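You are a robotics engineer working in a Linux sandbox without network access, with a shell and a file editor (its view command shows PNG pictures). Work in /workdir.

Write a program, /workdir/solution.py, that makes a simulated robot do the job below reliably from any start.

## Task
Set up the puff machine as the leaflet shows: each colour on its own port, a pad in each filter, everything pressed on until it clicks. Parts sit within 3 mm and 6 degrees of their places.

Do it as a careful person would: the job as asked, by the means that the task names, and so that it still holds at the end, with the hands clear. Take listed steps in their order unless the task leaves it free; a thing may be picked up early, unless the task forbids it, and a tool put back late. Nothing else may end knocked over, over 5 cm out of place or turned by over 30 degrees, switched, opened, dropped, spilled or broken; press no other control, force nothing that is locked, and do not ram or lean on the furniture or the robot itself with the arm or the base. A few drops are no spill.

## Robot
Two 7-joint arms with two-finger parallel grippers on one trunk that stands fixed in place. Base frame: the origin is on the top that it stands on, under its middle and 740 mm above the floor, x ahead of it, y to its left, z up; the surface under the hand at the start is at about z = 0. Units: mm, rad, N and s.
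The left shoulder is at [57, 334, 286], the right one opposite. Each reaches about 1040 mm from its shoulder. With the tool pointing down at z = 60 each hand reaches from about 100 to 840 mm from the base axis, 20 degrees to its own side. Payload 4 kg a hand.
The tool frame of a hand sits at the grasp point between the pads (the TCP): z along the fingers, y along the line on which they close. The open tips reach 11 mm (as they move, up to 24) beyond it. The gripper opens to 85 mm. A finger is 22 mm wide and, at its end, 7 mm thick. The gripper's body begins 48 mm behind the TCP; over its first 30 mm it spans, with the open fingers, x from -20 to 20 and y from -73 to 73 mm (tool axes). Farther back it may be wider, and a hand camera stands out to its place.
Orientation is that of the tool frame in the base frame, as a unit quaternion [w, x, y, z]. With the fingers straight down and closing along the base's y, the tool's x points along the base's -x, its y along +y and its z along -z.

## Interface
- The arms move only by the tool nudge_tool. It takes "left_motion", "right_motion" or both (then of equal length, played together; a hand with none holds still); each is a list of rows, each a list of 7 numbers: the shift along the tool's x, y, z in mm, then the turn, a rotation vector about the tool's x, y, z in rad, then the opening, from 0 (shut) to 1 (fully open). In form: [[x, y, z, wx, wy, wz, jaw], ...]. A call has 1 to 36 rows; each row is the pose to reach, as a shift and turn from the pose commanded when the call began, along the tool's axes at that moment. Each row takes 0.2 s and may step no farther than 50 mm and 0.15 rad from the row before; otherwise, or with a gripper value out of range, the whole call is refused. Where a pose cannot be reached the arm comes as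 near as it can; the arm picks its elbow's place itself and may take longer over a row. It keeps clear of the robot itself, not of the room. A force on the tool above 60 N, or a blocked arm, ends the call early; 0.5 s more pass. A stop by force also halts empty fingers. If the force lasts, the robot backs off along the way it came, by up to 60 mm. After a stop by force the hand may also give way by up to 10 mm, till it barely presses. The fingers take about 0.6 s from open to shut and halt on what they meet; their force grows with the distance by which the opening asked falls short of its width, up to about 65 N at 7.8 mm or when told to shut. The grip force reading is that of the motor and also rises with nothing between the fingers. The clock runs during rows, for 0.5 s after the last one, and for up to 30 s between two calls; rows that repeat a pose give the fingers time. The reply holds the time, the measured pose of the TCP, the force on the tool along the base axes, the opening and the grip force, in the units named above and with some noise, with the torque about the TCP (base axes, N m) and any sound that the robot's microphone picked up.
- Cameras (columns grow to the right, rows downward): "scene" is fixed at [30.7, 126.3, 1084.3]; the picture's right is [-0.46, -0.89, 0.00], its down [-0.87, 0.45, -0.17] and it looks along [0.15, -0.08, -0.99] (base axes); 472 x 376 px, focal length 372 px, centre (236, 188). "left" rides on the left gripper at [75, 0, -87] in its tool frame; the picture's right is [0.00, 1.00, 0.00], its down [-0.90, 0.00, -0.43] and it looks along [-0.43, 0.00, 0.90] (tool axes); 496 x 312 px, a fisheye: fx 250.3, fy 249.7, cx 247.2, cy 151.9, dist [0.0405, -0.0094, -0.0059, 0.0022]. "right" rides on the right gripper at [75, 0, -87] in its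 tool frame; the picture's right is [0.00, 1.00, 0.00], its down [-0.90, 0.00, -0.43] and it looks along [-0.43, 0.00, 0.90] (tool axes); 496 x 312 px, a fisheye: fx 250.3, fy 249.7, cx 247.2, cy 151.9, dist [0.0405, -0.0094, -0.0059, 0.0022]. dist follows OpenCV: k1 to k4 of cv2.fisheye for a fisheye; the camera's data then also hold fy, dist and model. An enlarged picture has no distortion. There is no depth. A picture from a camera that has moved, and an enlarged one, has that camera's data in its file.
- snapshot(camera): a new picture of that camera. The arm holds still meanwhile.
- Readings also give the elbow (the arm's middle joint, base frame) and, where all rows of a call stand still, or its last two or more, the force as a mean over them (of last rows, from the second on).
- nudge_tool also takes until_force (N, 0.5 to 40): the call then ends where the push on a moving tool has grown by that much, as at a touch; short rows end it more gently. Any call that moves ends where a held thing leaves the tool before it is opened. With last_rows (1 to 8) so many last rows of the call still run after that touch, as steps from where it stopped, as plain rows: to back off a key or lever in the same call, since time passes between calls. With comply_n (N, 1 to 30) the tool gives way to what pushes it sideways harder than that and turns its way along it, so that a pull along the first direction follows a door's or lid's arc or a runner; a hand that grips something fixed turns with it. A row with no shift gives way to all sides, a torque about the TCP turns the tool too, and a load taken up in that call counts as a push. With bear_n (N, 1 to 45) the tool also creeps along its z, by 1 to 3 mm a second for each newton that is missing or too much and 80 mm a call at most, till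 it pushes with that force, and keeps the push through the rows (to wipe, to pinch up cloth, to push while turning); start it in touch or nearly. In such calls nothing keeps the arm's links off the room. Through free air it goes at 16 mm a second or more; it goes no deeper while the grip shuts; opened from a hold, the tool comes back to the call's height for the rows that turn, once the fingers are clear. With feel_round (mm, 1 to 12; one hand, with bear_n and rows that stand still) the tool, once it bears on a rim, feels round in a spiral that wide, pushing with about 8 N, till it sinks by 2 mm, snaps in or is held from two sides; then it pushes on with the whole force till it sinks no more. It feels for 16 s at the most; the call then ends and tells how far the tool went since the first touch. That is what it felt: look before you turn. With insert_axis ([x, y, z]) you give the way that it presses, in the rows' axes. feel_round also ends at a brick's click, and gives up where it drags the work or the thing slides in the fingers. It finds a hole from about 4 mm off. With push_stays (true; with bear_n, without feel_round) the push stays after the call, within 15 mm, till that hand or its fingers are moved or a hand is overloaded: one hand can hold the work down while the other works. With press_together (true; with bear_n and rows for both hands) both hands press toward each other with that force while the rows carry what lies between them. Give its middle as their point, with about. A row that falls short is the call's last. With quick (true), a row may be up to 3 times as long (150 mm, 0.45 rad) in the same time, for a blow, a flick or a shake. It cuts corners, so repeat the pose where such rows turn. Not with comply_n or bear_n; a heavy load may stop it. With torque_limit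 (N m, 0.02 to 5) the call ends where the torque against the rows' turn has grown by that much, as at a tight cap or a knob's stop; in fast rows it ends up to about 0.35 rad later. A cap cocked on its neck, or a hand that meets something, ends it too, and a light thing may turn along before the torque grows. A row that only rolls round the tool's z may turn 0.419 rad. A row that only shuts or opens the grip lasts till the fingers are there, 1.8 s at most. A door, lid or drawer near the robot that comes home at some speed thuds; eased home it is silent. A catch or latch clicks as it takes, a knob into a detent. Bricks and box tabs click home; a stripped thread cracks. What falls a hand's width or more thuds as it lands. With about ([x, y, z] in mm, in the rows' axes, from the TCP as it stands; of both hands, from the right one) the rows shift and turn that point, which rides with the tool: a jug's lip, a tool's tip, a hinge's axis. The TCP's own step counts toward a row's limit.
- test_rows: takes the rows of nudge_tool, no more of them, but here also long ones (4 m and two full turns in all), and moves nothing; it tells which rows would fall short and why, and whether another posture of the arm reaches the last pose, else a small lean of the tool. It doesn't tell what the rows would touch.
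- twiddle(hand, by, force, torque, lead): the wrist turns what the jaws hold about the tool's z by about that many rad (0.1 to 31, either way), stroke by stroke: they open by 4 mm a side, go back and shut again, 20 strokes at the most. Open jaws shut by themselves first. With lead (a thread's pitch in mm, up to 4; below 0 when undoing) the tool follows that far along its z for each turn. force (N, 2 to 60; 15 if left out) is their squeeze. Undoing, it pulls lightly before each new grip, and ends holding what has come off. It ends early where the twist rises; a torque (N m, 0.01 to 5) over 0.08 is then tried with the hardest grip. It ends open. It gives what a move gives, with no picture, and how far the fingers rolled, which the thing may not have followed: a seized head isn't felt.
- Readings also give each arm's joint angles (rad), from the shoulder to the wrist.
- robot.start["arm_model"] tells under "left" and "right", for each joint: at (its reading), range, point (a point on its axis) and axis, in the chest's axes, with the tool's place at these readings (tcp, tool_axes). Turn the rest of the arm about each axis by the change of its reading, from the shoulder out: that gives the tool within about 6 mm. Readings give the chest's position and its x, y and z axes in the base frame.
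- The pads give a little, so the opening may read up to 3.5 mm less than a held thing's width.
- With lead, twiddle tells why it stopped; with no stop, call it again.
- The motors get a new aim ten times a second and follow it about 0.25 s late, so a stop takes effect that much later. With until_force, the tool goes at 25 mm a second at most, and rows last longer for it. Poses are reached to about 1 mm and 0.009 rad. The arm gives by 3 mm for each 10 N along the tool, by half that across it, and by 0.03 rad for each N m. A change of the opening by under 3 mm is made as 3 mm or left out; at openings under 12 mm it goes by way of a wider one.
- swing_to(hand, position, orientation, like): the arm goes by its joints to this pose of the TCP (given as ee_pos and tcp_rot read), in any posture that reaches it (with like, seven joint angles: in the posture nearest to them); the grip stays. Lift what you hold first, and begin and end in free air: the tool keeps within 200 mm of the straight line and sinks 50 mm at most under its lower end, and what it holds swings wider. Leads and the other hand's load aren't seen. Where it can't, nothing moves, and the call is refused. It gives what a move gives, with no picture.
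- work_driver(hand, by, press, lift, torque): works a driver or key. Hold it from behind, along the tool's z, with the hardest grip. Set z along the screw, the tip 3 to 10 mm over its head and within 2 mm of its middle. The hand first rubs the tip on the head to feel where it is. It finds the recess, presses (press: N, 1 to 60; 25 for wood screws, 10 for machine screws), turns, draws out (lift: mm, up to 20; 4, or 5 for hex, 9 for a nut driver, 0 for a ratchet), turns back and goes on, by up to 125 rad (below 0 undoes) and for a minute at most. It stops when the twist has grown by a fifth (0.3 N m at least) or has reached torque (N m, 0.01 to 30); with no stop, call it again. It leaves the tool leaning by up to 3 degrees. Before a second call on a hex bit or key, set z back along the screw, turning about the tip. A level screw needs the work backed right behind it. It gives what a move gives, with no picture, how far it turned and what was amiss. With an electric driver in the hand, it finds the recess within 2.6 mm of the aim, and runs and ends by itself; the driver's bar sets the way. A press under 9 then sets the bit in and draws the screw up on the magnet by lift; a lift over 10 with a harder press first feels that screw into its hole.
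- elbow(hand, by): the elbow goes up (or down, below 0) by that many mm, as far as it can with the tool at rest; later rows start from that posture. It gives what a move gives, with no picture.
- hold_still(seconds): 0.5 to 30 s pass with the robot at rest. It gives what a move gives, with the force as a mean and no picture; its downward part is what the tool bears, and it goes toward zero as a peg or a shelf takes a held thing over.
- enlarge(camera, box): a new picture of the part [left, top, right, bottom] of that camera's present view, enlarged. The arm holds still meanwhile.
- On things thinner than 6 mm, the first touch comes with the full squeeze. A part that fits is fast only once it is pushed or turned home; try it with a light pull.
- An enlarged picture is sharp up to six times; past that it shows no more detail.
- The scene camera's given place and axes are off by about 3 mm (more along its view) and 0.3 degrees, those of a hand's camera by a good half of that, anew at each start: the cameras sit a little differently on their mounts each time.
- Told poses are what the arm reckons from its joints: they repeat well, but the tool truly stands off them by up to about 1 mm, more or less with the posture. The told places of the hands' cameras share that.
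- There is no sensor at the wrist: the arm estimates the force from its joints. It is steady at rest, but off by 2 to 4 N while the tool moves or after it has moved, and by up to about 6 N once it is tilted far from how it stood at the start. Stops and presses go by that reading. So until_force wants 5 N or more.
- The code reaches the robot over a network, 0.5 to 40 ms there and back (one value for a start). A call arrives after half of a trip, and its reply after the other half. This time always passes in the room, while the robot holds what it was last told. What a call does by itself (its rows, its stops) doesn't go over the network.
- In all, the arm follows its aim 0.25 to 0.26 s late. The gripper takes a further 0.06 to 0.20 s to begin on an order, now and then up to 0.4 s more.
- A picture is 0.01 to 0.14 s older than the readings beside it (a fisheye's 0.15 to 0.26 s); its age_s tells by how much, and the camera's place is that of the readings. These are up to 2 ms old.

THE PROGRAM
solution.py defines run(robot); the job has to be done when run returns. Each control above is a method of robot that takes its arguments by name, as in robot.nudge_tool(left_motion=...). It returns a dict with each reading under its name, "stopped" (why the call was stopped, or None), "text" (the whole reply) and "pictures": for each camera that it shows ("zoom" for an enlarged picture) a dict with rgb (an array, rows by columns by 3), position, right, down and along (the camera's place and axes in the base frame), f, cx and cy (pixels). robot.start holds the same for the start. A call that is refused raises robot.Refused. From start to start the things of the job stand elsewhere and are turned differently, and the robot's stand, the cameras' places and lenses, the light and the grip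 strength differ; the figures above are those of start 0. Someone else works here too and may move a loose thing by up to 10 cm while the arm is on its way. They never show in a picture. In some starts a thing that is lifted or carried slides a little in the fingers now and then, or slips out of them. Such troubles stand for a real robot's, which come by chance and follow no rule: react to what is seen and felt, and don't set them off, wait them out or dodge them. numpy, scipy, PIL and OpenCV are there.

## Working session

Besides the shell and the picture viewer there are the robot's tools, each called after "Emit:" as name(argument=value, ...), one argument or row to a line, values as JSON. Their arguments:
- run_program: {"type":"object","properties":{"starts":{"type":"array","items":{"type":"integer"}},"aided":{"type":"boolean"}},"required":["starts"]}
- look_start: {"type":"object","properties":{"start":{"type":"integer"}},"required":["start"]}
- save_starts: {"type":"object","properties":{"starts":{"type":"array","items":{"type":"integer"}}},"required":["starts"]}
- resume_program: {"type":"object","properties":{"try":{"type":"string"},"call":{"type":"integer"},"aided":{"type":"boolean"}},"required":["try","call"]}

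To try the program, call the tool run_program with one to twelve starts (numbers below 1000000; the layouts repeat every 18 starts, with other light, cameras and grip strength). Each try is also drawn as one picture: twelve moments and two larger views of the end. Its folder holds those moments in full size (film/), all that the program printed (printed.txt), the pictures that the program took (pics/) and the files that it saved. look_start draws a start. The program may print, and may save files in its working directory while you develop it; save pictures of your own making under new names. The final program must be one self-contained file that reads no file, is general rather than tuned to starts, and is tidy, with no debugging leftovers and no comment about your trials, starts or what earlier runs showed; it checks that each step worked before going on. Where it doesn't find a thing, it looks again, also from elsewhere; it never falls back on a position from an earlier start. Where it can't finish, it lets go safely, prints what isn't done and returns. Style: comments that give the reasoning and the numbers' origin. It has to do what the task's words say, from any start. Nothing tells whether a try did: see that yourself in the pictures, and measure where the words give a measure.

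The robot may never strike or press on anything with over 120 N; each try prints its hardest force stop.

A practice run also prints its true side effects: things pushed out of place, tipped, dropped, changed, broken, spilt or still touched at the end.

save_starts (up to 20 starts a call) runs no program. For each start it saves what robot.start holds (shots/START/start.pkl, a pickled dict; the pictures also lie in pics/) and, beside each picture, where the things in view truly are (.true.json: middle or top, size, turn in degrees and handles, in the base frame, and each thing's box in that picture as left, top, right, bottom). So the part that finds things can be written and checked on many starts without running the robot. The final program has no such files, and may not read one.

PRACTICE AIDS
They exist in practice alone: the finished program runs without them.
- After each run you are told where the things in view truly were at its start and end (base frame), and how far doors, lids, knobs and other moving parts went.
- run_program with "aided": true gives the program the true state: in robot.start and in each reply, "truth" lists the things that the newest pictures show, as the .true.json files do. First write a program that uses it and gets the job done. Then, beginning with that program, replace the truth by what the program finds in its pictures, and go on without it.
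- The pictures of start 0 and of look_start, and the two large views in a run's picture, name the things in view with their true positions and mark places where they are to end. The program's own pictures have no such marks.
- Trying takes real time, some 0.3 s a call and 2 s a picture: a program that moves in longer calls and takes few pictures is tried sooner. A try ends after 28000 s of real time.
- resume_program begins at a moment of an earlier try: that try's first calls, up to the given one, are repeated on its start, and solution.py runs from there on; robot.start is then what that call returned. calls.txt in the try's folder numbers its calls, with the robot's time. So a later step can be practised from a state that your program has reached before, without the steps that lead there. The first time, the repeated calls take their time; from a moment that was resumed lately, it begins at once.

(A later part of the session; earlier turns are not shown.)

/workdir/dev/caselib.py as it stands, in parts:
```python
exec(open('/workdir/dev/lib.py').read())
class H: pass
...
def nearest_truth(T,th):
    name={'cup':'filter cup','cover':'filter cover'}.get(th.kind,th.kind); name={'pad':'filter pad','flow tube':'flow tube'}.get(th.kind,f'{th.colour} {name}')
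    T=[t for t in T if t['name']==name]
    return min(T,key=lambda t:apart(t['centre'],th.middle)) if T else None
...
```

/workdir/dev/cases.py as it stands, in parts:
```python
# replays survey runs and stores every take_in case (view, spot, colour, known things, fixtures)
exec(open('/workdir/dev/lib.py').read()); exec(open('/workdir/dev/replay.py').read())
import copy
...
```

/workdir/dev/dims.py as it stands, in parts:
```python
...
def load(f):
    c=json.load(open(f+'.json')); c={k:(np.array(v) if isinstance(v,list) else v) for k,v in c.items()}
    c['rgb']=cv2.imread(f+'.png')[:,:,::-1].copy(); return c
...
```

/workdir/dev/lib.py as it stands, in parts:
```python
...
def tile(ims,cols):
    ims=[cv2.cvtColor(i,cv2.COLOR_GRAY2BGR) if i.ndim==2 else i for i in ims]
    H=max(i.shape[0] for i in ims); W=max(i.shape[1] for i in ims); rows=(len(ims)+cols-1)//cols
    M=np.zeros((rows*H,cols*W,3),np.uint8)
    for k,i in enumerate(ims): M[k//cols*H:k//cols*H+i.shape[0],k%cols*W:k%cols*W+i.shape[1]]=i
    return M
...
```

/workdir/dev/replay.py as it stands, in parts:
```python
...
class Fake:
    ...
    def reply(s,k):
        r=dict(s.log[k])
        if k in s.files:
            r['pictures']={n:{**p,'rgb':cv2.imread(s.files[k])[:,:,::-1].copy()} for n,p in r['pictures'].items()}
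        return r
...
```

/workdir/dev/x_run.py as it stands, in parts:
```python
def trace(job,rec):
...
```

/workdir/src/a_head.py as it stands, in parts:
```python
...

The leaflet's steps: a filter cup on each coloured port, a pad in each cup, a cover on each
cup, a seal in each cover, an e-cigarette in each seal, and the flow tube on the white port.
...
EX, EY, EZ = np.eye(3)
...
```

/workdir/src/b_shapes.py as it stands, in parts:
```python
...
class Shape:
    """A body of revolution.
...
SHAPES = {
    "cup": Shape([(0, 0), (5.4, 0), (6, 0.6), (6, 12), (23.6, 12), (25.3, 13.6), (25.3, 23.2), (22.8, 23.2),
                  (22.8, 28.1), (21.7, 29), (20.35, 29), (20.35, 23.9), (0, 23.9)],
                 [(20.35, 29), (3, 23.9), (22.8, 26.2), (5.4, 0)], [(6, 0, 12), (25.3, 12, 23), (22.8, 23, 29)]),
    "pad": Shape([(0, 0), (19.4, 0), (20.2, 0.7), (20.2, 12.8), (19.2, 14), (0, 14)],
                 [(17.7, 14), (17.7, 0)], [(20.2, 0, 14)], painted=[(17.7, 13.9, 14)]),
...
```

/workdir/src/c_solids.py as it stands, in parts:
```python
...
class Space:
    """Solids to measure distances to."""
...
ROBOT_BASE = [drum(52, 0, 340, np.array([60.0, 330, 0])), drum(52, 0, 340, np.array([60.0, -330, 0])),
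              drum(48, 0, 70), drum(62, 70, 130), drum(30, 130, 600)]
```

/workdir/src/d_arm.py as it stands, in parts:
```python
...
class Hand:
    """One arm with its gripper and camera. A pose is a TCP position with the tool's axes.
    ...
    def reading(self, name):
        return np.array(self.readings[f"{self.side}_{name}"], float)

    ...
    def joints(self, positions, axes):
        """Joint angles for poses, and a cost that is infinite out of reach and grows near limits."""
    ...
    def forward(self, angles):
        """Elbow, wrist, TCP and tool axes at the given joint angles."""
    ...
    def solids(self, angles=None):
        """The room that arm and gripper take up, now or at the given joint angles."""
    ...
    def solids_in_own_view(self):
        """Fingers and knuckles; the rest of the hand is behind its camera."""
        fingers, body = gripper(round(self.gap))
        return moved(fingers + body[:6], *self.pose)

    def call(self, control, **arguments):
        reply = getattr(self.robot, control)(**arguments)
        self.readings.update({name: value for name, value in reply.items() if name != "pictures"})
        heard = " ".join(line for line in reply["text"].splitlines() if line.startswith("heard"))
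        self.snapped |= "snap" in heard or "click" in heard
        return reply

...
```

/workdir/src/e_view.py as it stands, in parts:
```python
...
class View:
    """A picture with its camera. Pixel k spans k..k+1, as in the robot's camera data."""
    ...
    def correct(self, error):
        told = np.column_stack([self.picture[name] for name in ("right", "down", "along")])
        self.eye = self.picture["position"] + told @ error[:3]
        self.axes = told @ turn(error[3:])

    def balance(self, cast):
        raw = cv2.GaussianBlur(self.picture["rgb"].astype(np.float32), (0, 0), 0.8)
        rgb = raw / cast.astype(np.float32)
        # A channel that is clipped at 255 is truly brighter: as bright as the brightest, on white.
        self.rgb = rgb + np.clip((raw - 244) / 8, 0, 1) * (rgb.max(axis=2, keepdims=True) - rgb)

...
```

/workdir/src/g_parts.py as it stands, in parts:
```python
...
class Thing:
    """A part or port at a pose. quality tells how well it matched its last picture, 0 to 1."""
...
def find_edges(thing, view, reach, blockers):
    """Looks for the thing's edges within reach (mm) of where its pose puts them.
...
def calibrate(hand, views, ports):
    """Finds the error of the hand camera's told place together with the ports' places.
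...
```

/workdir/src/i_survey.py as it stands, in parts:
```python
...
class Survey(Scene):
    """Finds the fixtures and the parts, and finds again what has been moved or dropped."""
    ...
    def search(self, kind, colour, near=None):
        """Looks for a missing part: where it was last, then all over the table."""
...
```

```bash
cd /workdir && cat > dev/pics.py <<'E'
# pics.py run cols scale call... : montage of the pictures taken at (or just after) these calls
import sys; args=sys.argv[1:]
exec(open('/workdir/dev/lib.py').read()); exec(open('/workdir/dev/replay.py').read())
ims=[]; cols,sc=int(args[0]),float(args[1])
for a in args[2:]:
    if '_' in a: fake=Fake(a); continue
    k=min(j for j in fake.files if j>=int(a)); im=cv2.imread(fake.files[k]); im=cv2.resize(im,None,fx=sc,fy=sc,interpolation=cv2.INTER_AREA if sc<1 else cv2.INTER_CUBIC)
    cv2.putText(im,f'{fake.dir.split("/")[-1]} {k}',(3,12),0,0.45,(0,255,255),1); ims.append(im)
cv2.imwrite('/tmp/a.png',tile(ims,cols))
E
python dev/pics.py 4 0.75 014_start5 172 208 276 295 301 310 385 402 014_start0 289 312 328 351 356 365 399 427
```

```text
(no output)
```

View /tmp/a.png

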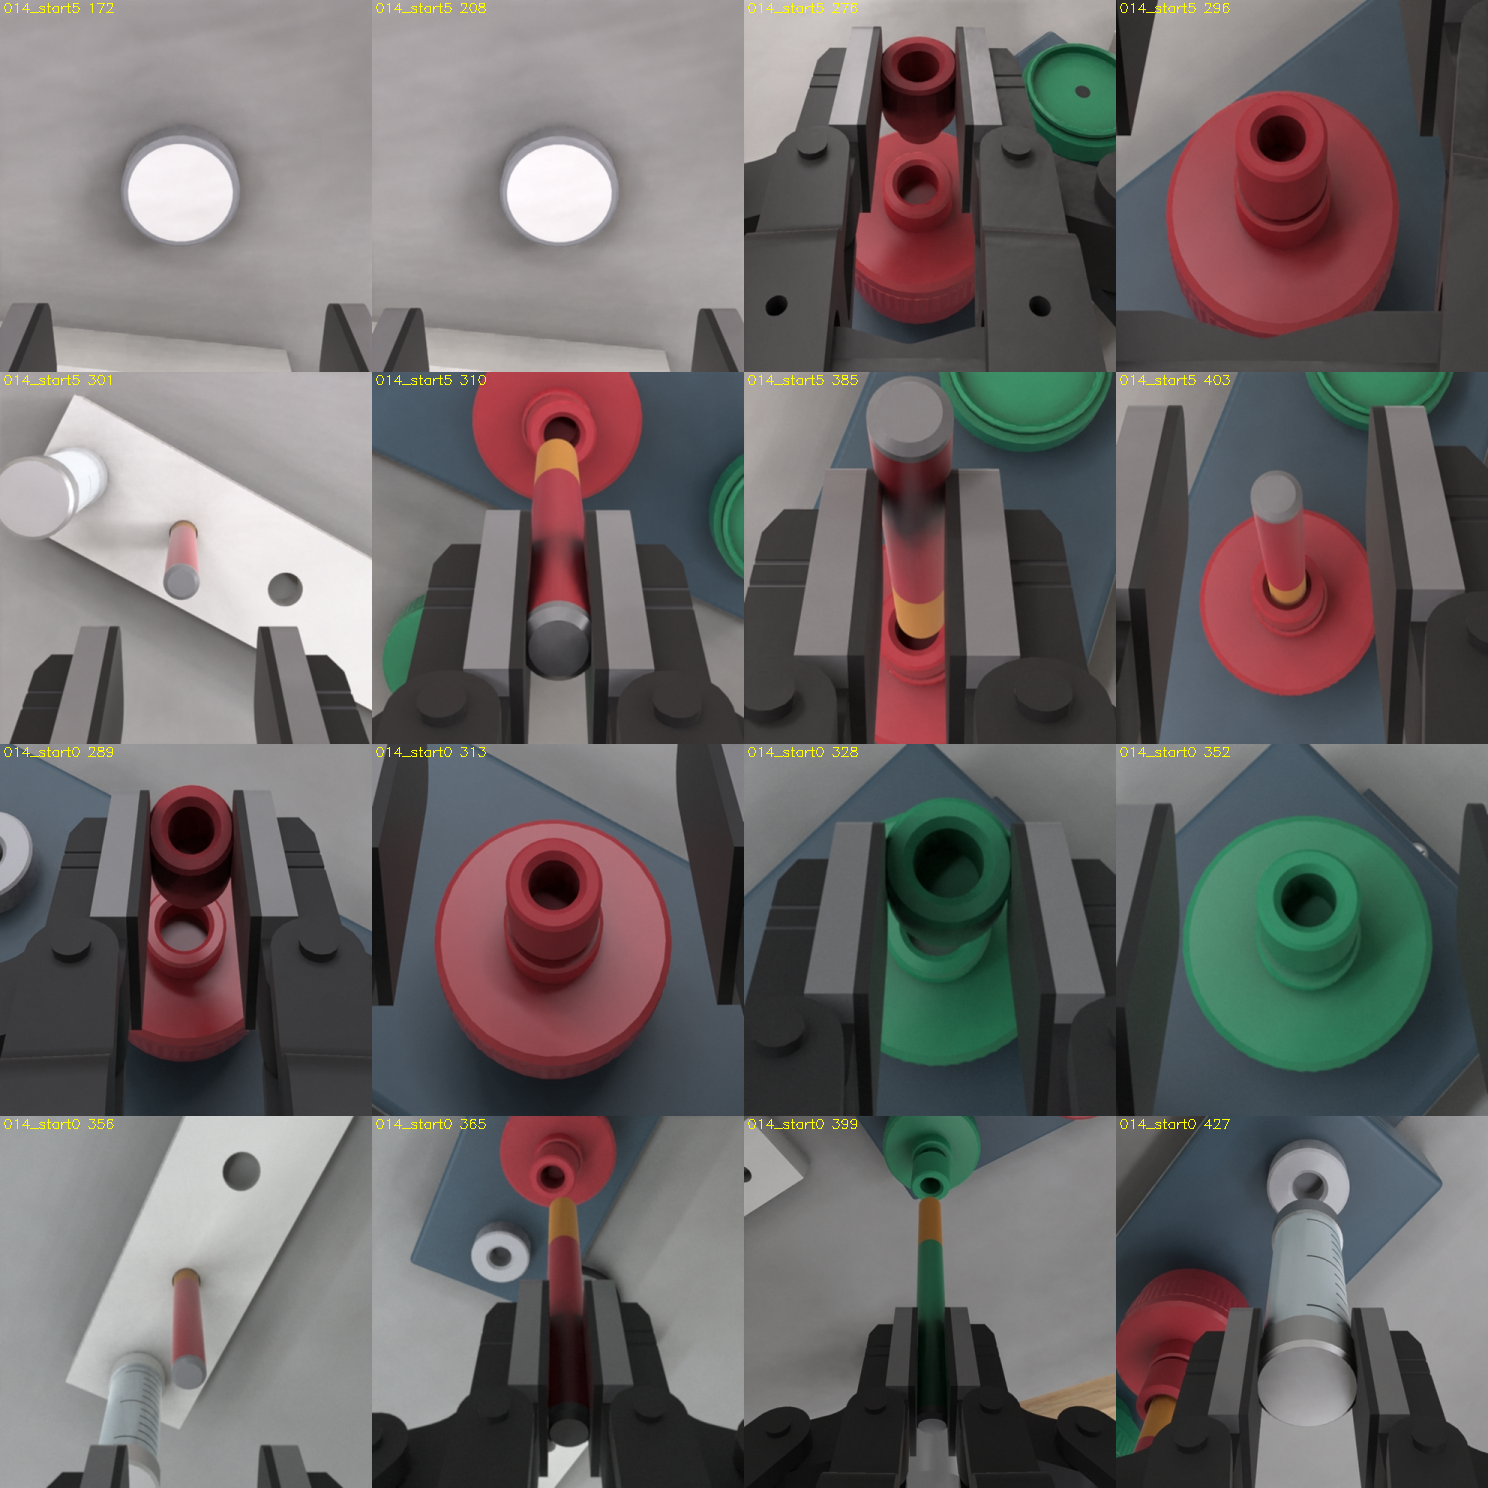

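```bash
cd /workdir && cat > dev/grab.py <<'E'
# rebuilds Views of a logged run without replaying the program: views(run) -> {call: View}
exec(open('/workdir/dev/lib.py').read()); exec(open('/workdir/dev/replay.py').read())
import re,ast
def run_views(run,errors=None):
    fake=Fake(run); rd=dict(fake.log[0]); hands={s:Hand(None,rd,s) for s in('left','right')}
    if errors is None:
        line=open(fake.dir+'/trace.txt').readline(); errors=ast.literal_eval(re.search(r'\[\[.*?\]\]',line).group(0))
    for h,e in zip(hands.values(),errors): h.camera_error=np.array(e)
    V={}
    for k,r in enumerate(fake.log):
        rd.update({a:b for a,b in r.items() if a!='pictures'})
        if k in fake.files:
            h=hands[r['args']['camera']]; o=hands['left' if h.side=='right' else 'right']
            pic=list(fake.reply(k)['pictures'].values())[0]
            v=View(pic,h,h.solids_in_own_view()+o.solids()+ROBOT_BASE); v.truth=r.get('truth',[]); v.pose=h.pose; v.gap=h.gap; V[k]=v
    for h in hands.values():
        vs=[v for v in V.values() if v.hand is h]; Survey.balance(h,[v for v in vs if v.fisheye is not None][:4])
        for v in vs: v.balance(h.colour_cast)
    return V,fake
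def thing_of(t):
    n=t['name']; kind={'filter cup':'cup','filter cover':'cover','filter pad':'pad'}.get(n.replace('red ','').replace('green ',''),n.replace('red ','').replace('green ',''))
    if kind not in SHAPES: return None
    col=n.split()[0] if n.split()[0] in('red','green') else 'white'
    return Thing(kind,col,np.array(t['centre'])-SHAPES[kind].length/2*EZ)
E
cat > /tmp/t.py <<'E'
exec(open('/workdir/dev/grab.py').read())
base=[tuple(x) for x in SHAPES['port'].outline]
for run in ('014_start0','014_start5'):
    V,fake=run_views(run)
    zs=[k for k,v in V.items() if v.fisheye is None][:12]
    line=open(fake.dir+'/trace.txt').readline(); P=ast.literal_eval(line[line.index('{'):])
    for ks in (zs[:6],zs[6:]):
        vs=[V[k] for k in ks]; h=vs[0].hand; keep=h.camera_error
        for sc in (0.98,0.99,1.0,1.01):
            SHAPES['port']=Shape([(r*sc,z) for r,z in base],[(6.2*sc,12.8)],[(16,0,14)])
            ports=calibrate(h,vs,[Thing('port',c,f) for c,f in P.items()])
            S=[]
            for v in vs:
                v.correct(h.camera_error); 
                for p in ports:
                    _,_,s,w,o=find_edges(p,v,0.8,Space(v.robot_solids)); S.append(s[(w>0.5)&o])
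            print(run,h.side,sc,h.camera_error[:3],round(ports[0].quality,3),'mean out',np.round([np.median(np.concatenate(S[3*i:3*i+3])) for i in range(6)],2),[round(v.eye[2]) for v in vs])
E
python /tmp/t.py
```

```text
014_start0 right 0.98 [-2.37 -1.02  5.64] 0.911 mean out [0.11 0.11 0.07 0.11 0.15 0.07] [263, 383, 263, 262, 384, 263]
014_start0 right 0.99 [-2.39 -0.96  4.04] 0.91 mean out [0.07 0.05 0.06 0.06 0.07 0.05] [265, 384, 264, 263, 385, 264]
014_start0 right 1.0 [-2.4  -0.87  2.28] 0.906 mean out [ 0.02 -0.06  0.02  0.03  0.   -0.01] [266, 386, 266, 265, 387, 266]
014_start0 right 1.01 [-2.39 -0.86  0.49] 0.893 mean out [-0.02 -0.12 -0.03  0.02 -0.08 -0.04] [268, 388, 267, 267, 388, 267]
014_start0 left 0.98 [-1.32 -1.03  1.1 ] 0.888 mean out [0.03 0.07 0.04 0.06 0.11 0.11] [265, 389, 267, 266, 388, 267]
014_start0 left 0.99 [-1.33 -0.96 -0.44] 0.893 mean out [-0.    0.02  0.02  0.01  0.07  0.09] [267, 390, 268, 268, 390, 268]
014_start0 left 1.0 [-1.37 -0.92 -2.02] 0.88 mean out [-0.04 -0.1  -0.02 -0.02  0.03  0.07] [268, 392, 270, 269, 391, 269]
014_start0 left 1.01 [-1.36 -0.89 -3.7 ] 0.867 mean out [-0.09 -0.2  -0.06 -0.06 -0.05  0.02] [270, 393, 271, 271, 393, 271]
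014_start5 right 0.98 [ 2.44 -0.89 -1.95] 0.917 mean out [0.03 0.12 0.06 0.03 0.07 0.02] [270, 390, 269, 269, 391, 270]
014_start5 right 0.99 [ 2.48 -0.86 -3.69] 0.923 mean out [ 0.02  0.05  0.03 -0.01  0.04 -0.  ] [272, 391, 270, 271, 393, 271]
014_start5 right 1.0 [ 2.52 -0.81 -5.52] 0.916 mean out [-0.   -0.05 -0.02 -0.05 -0.05 -0.04] [273, 393, 272, 272, 394, 273]
014_start5 right 1.01 [ 2.55 -0.77 -7.41] 0.907 mean out [-0.03 -0.12 -0.06 -0.07 -0.15 -0.08] [275, 395, 274, 274, 396, 275]
014_start5 left 0.98 [-0.24 -0.65  4.52] 0.918 mean out [-0.01  0.11  0.1   0.1   0.1   0.03] [264, 385, 264, 263, 386, 263]
014_start5 left 0.99 [-0.26 -0.57  2.87] 0.92 mean out [-0.04  0.03  0.08  0.05  0.02  0.02] [265, 387, 265, 265, 387, 265]
014_start5 left 1.0 [-0.29 -0.51  1.1 ] 0.913 mean out [-0.05 -0.05  0.03  0.03 -0.03  0.01] [267, 388, 267, 267, 389, 266]
014_start5 left 1.01 [-0.35 -0.51 -0.71] 0.892 mean out [-0.08 -0.14  0.   -0.01 -0.07 -0.01] [268, 390, 268, 268, 391, 268]
```

```bash
cd /workdir && cat > dev/calls.py <<'E'
import sys,pickle,numpy as np
log=pickle.load(open(f'/workdir/runs/{sys.argv[1]}/log.pkl','rb'))
for k in range(int(sys.argv[2]),min(int(sys.argv[3])+1,len(log))):
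    r=log[k]; a=r.get('args',{}); side=a.get('hand') or a.get('camera') or ('left' if 'left_motion' in a else 'right' if 'right_motion' in a else side if 'side' in dir() else 'left')
    m=a.get(side+'_motion'); s=f"{k} {r.get('control')} {side} "+(f"n{len(m)} jaw{m[-1][6]*85:.1f} " if m else '')+' '.join(f'{x}={y}' for x,y in a.items() if x not in('left_motion','right_motion','hand','camera','like','position','orientation','box','seconds'))
    if 'clock' in r: s+=f" t{r['clock']} p{r[side+'_ee_pos']} F{r[side+'_force']} gap{r[side+'_finger_gap']} g{r[side+'_grip_force']}"
    if r.get('stopped'): s+=' STOP '+r['stopped']
    s+=' '.join(' | '+l for l in r.get('text','').splitlines() if l.startswith('heard') or len(sys.argv)>4 and not l.startswith(('left_','right_','clock','chest')))
    print(s)
E
python dev/calls.py 014_start0 320 334; python dev/calls.py 014_start5 268 280
```

```text
320 nudge_tool right n2 jaw35.1 until_force=10.0 t487.3 p[437.2, -328.9, 34.5] F[2.6, 2.0, -1.0] gap35.6 g0.0
321 nudge_tool right n1 jaw35.1 until_force=10.0 t488.1 p[437.9, -329.6, 28.2] F[2.4, 1.4, -0.9] gap35.6 g0.1
322 nudge_tool right n1 jaw14.0  t489.2 p[437.9, -329.5, 28.3] F[2.2, 1.5, -0.8] gap16.4 g9.9
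323 nudge_tool right n4 jaw14.0  t490.6 p[438.7, -329.8, 54.0] F[2.9, 0.6, -3.3] gap16.4 g10.4
324 nudge_tool right n3 jaw14.0  t491.7 p[438.6, -329.8, 114.5] F[2.2, -1.3, -2.6] gap16.4 g10.2
325 nudge_tool right n27 jaw14.0  t497.9 p[326.7, 167.5, 157.8] F[0.3, 0.7, -0.3] gap16.4 g10.8
326 swing_to right  t500.3 p[327.9, 167.3, 160.4] F[1.1, 1.8, -0.4] gap18.7 g27.1
327 hold_still right  t501.4 p[327.8, 167.0, 160.4] F[1.1, 1.9, -0.6] gap18.7 g26.5
328 enlarge right 
329 nudge_tool right n1 jaw14.0  t503.2 p[326.2, 166.3, 145.4] F[0.1, 2.9, 0.5] gap18.7 g26.3
330 nudge_tool right n1 jaw14.0  t503.9 p[327.7, 165.5, 136.4] F[0.0, 2.0, -0.5] gap18.7 g26.5
331 nudge_tool right n1 jaw14.0 until_force=8.0 t505.1 p[328.3, 165.5, 132.4] F[-0.4, 1.1, -1.1] gap18.7 g27.1 STOP stopped in row 1 (right hand): the force on the tool changed by as much as was asked; the commanded pose now lies on the row's line, as far along as the tool got
332 nudge_tool right n1 jaw14.0  t505.8 p[328.2, 165.5, 132.4] F[0.7, -0.1, 1.8] gap18.7 g27.1
333 nudge_tool right n1 jaw14.0  t506.6 p[328.2, 165.5, 132.3] F[0.0, -0.2, 5.2] gap18.7 g27.0
334 nudge_tool right n1 jaw14.0  t507.3 p[328.1, 165.8, 132.3] F[0.3, -1.7, 8.7] gap18.7 g27.3
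268 nudge_tool right n2 jaw35.1 until_force=10.0 t440.1 p[173.2, 207.4, 36.3] F[-0.4, -0.1, -0.2] gap35.5 g0.0
269 nudge_tool right n1 jaw35.1 until_force=10.0 t441.0 p[172.9, 206.5, 28.6] F[0.8, -0.7, 0.5] gap35.5 g0.0
270 nudge_tool right n1 jaw14.0  t441.9 p[172.8, 206.5, 28.8] F[1.3, 0.1, 0.8] gap16.4 g12.1
271 nudge_tool right n4 jaw14.0  t443.2 p[172.9, 207.0, 53.6] F[0.7, -1.0, -1.5] gap16.4 g13.0
272 nudge_tool right n3 jaw14.0  t444.3 p[173.0, 206.7, 113.7] F[0.3, -0.8, -2.3] gap16.4 g11.8
273 nudge_tool right n24 jaw14.0  t449.9 p[328.8, 80.6, 151.7] F[2.3, 0.3, -0.7] gap16.4 g12.1
274 swing_to right  t452.2 p[328.6, 81.6, 152.1] F[1.8, 0.5, -3.2] gap18.7 g23.0
275 hold_still right  t453.2 p[328.7, 81.5, 151.8] F[1.9, 0.5, -3.2] gap18.7 g22.4
276 enlarge right 
277 nudge_tool right n1 jaw14.0  t454.1 p[329.7, 79.8, 140.1] F[0.7, 0.3, -0.9] gap18.7 g23.2
278 nudge_tool right n1 jaw14.0  t454.8 p[329.9, 80.3, 129.4] F[2.2, 1.5, -0.5] gap18.7 g23.6
279 nudge_tool right n1 jaw14.0 until_force=8.0 t456.1 p[329.2, 80.1, 122.8] F[2.2, 1.3, -1.4] gap18.7 g23.3 STOP stopped in row 1 (right hand): the force on the tool changed by as much as was asked; the commanded pose now lies on the row's line, as far along as the tool got
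280 nudge_tool right n1 jaw14.0  t456.8 p[329.1, 80.2, 122.9] F[2.1, 1.3, 2.7] gap18.7 g23.4
```

```bash
cd /workdir && cat > /tmp/t.py <<'E'
exec(open('/workdir/dev/lib.py').read())
for run in ('014_start0','014_start5'):
    log=pickle.load(open(f'/workdir/runs/{run}/log.pkl','rb'))
    for k,r in enumerate(log):
        if r.get('control')=='swing_to' and k>20:
            p=log[k-1]; h=Hand(None,p,r['args']['hand']); pl=h.joints(*h.pose)[0]; ac=h.reading('joint angles')*h.signs
            print(k,h.side,'dt',round(r['clock']-p['clock'],1),'elbow off',round(np.linalg.norm(h.reading('elbow')-h.forward(pl)[0])),'plan',pl,'act',ac, 'after',round(np.linalg.norm(np.array(r[h.side+'_elbow'])-h.forward(pl)[0])))
E
python /tmp/t.py
```

```text
23 left dt 2.9 elbow off 103 plan [ 0.   -0.24 -0.    1.76 -0.    1.61  1.57] act [-0.83 -0.32  0.54  1.78  0.16  1.64  1.27] after 10
50 right dt 2.0 elbow off 74 plan [ 1.19  0.54  0.    1.14  0.    1.47 -1.15] act [ 0.9   0.6   0.55  1.12 -0.3   1.5  -0.94] after 12
89 left dt 3.1 elbow off 77 plan [ 0.3  -0.23 -0.    1.76 -0.01  1.62  1.58] act [-0.36 -0.28  0.45  1.77  0.12  1.63  1.36] after 7
116 left dt 2.5 elbow off 101 plan [-1.21  0.91  0.    1.09 -0.28  1.1   1.45] act [-0.94  1.   -0.63  1.08  0.3   1.1   1.1 ] after 6
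191 right dt 2.4 elbow off 99 plan [ 0.71  0.5   0.    1.78  0.69  0.89 -1.83] act [ 0.3   0.58  0.61  1.76  0.27  0.75 -1.47] after 1
203 right dt 2.5 elbow off 88 plan [ 0.03  0.4   0.    2.15 -0.15  0.78 -0.61] act [ 0.55  0.46 -0.68  2.17  0.21  0.79 -1.03] after 5
287 left dt 1.7 elbow off 102 plan [-0.18  0.87  0.    1.62 -0.6   1.58  2.73] act [ 0.1   0.93 -0.47  1.61 -0.36  1.44  2.46] after 18
326 right dt 2.4 elbow off 135 plan [ 0.68  0.8   0.    1.47  0.88  1.17 -2.17] act [ 0.3   0.93  0.7   1.45  0.3   0.93 -1.77] after 16
387 right dt 3.4 elbow off 92 plan [ 0.   -0.23 -0.    1.76 -0.    1.62 -1.57] act [ 0.78 -0.3  -0.52  1.77 -0.15  1.64 -1.3 ] after 10
23 left dt 3.0 elbow off 114 plan [ 0.01 -0.23 -0.    1.76 -0.    1.62  1.57] act [-0.92 -0.34  0.59  1.77  0.18  1.65  1.23] after 12
47 right dt 2.0 elbow off 89 plan [ 1.07  0.6   0.    1.44  0.    1.1  -0.76] act [ 0.75  0.67  0.55  1.43 -0.36  1.15 -0.47] after 10
139 left dt 3.2 elbow off 123 plan [ 0.3  -0.24 -0.    1.76 -0.    1.62  1.58] act [-0.66 -0.35  0.6   1.78  0.2   1.65  1.2 ] after 9
170 left dt 2.7 elbow off 96 plan [-1.33  0.7   0.    1.5   0.01  0.95  1.54] act [-1.02  0.77 -0.54  1.49  0.44  1.01  1.21] after 13
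176 left dt 2.5 elbow off 84 plan [ 0.31 -0.24 -0.    1.77 -0.    1.61  1.58] act [-0.39 -0.3   0.47  1.78  0.13  1.62  1.34] after 8
178 right dt 1.6 elbow off 74 plan [ 1.33  0.71  0.    1.5   0.32  0.94 -1.74] act [ 1.09  0.76  0.41  1.49 -0.02  0.91 -1.48] after 16
204 right dt 2.3 elbow off 74 plan [-0.01 -0.24 -0.    1.76  0.    1.62 -1.57] act [ 0.62 -0.29 -0.42  1.77 -0.11  1.63 -1.36] after 9
206 left dt 1.9 elbow off 97 plan [-1.32  0.7   0.    1.49 -0.01  0.95  1.56] act [-1.01  0.78 -0.54  1.48  0.43  1.01  1.22] after 13
274 right dt 2.3 elbow off 159 plan [ 0.41  1.06  0.    1.49  1.05  1.6  -2.61] act [ 0.04  1.2   0.7   1.47  0.57  1.24 -2.27] after 17
383 right dt 3.6 elbow off 160 plan [ 0.55  0.4   0.    1.94  1.03  0.93 -2.08] act [-0.12  0.61  0.99  1.92  0.41  0.59 -1.54] after 3
```

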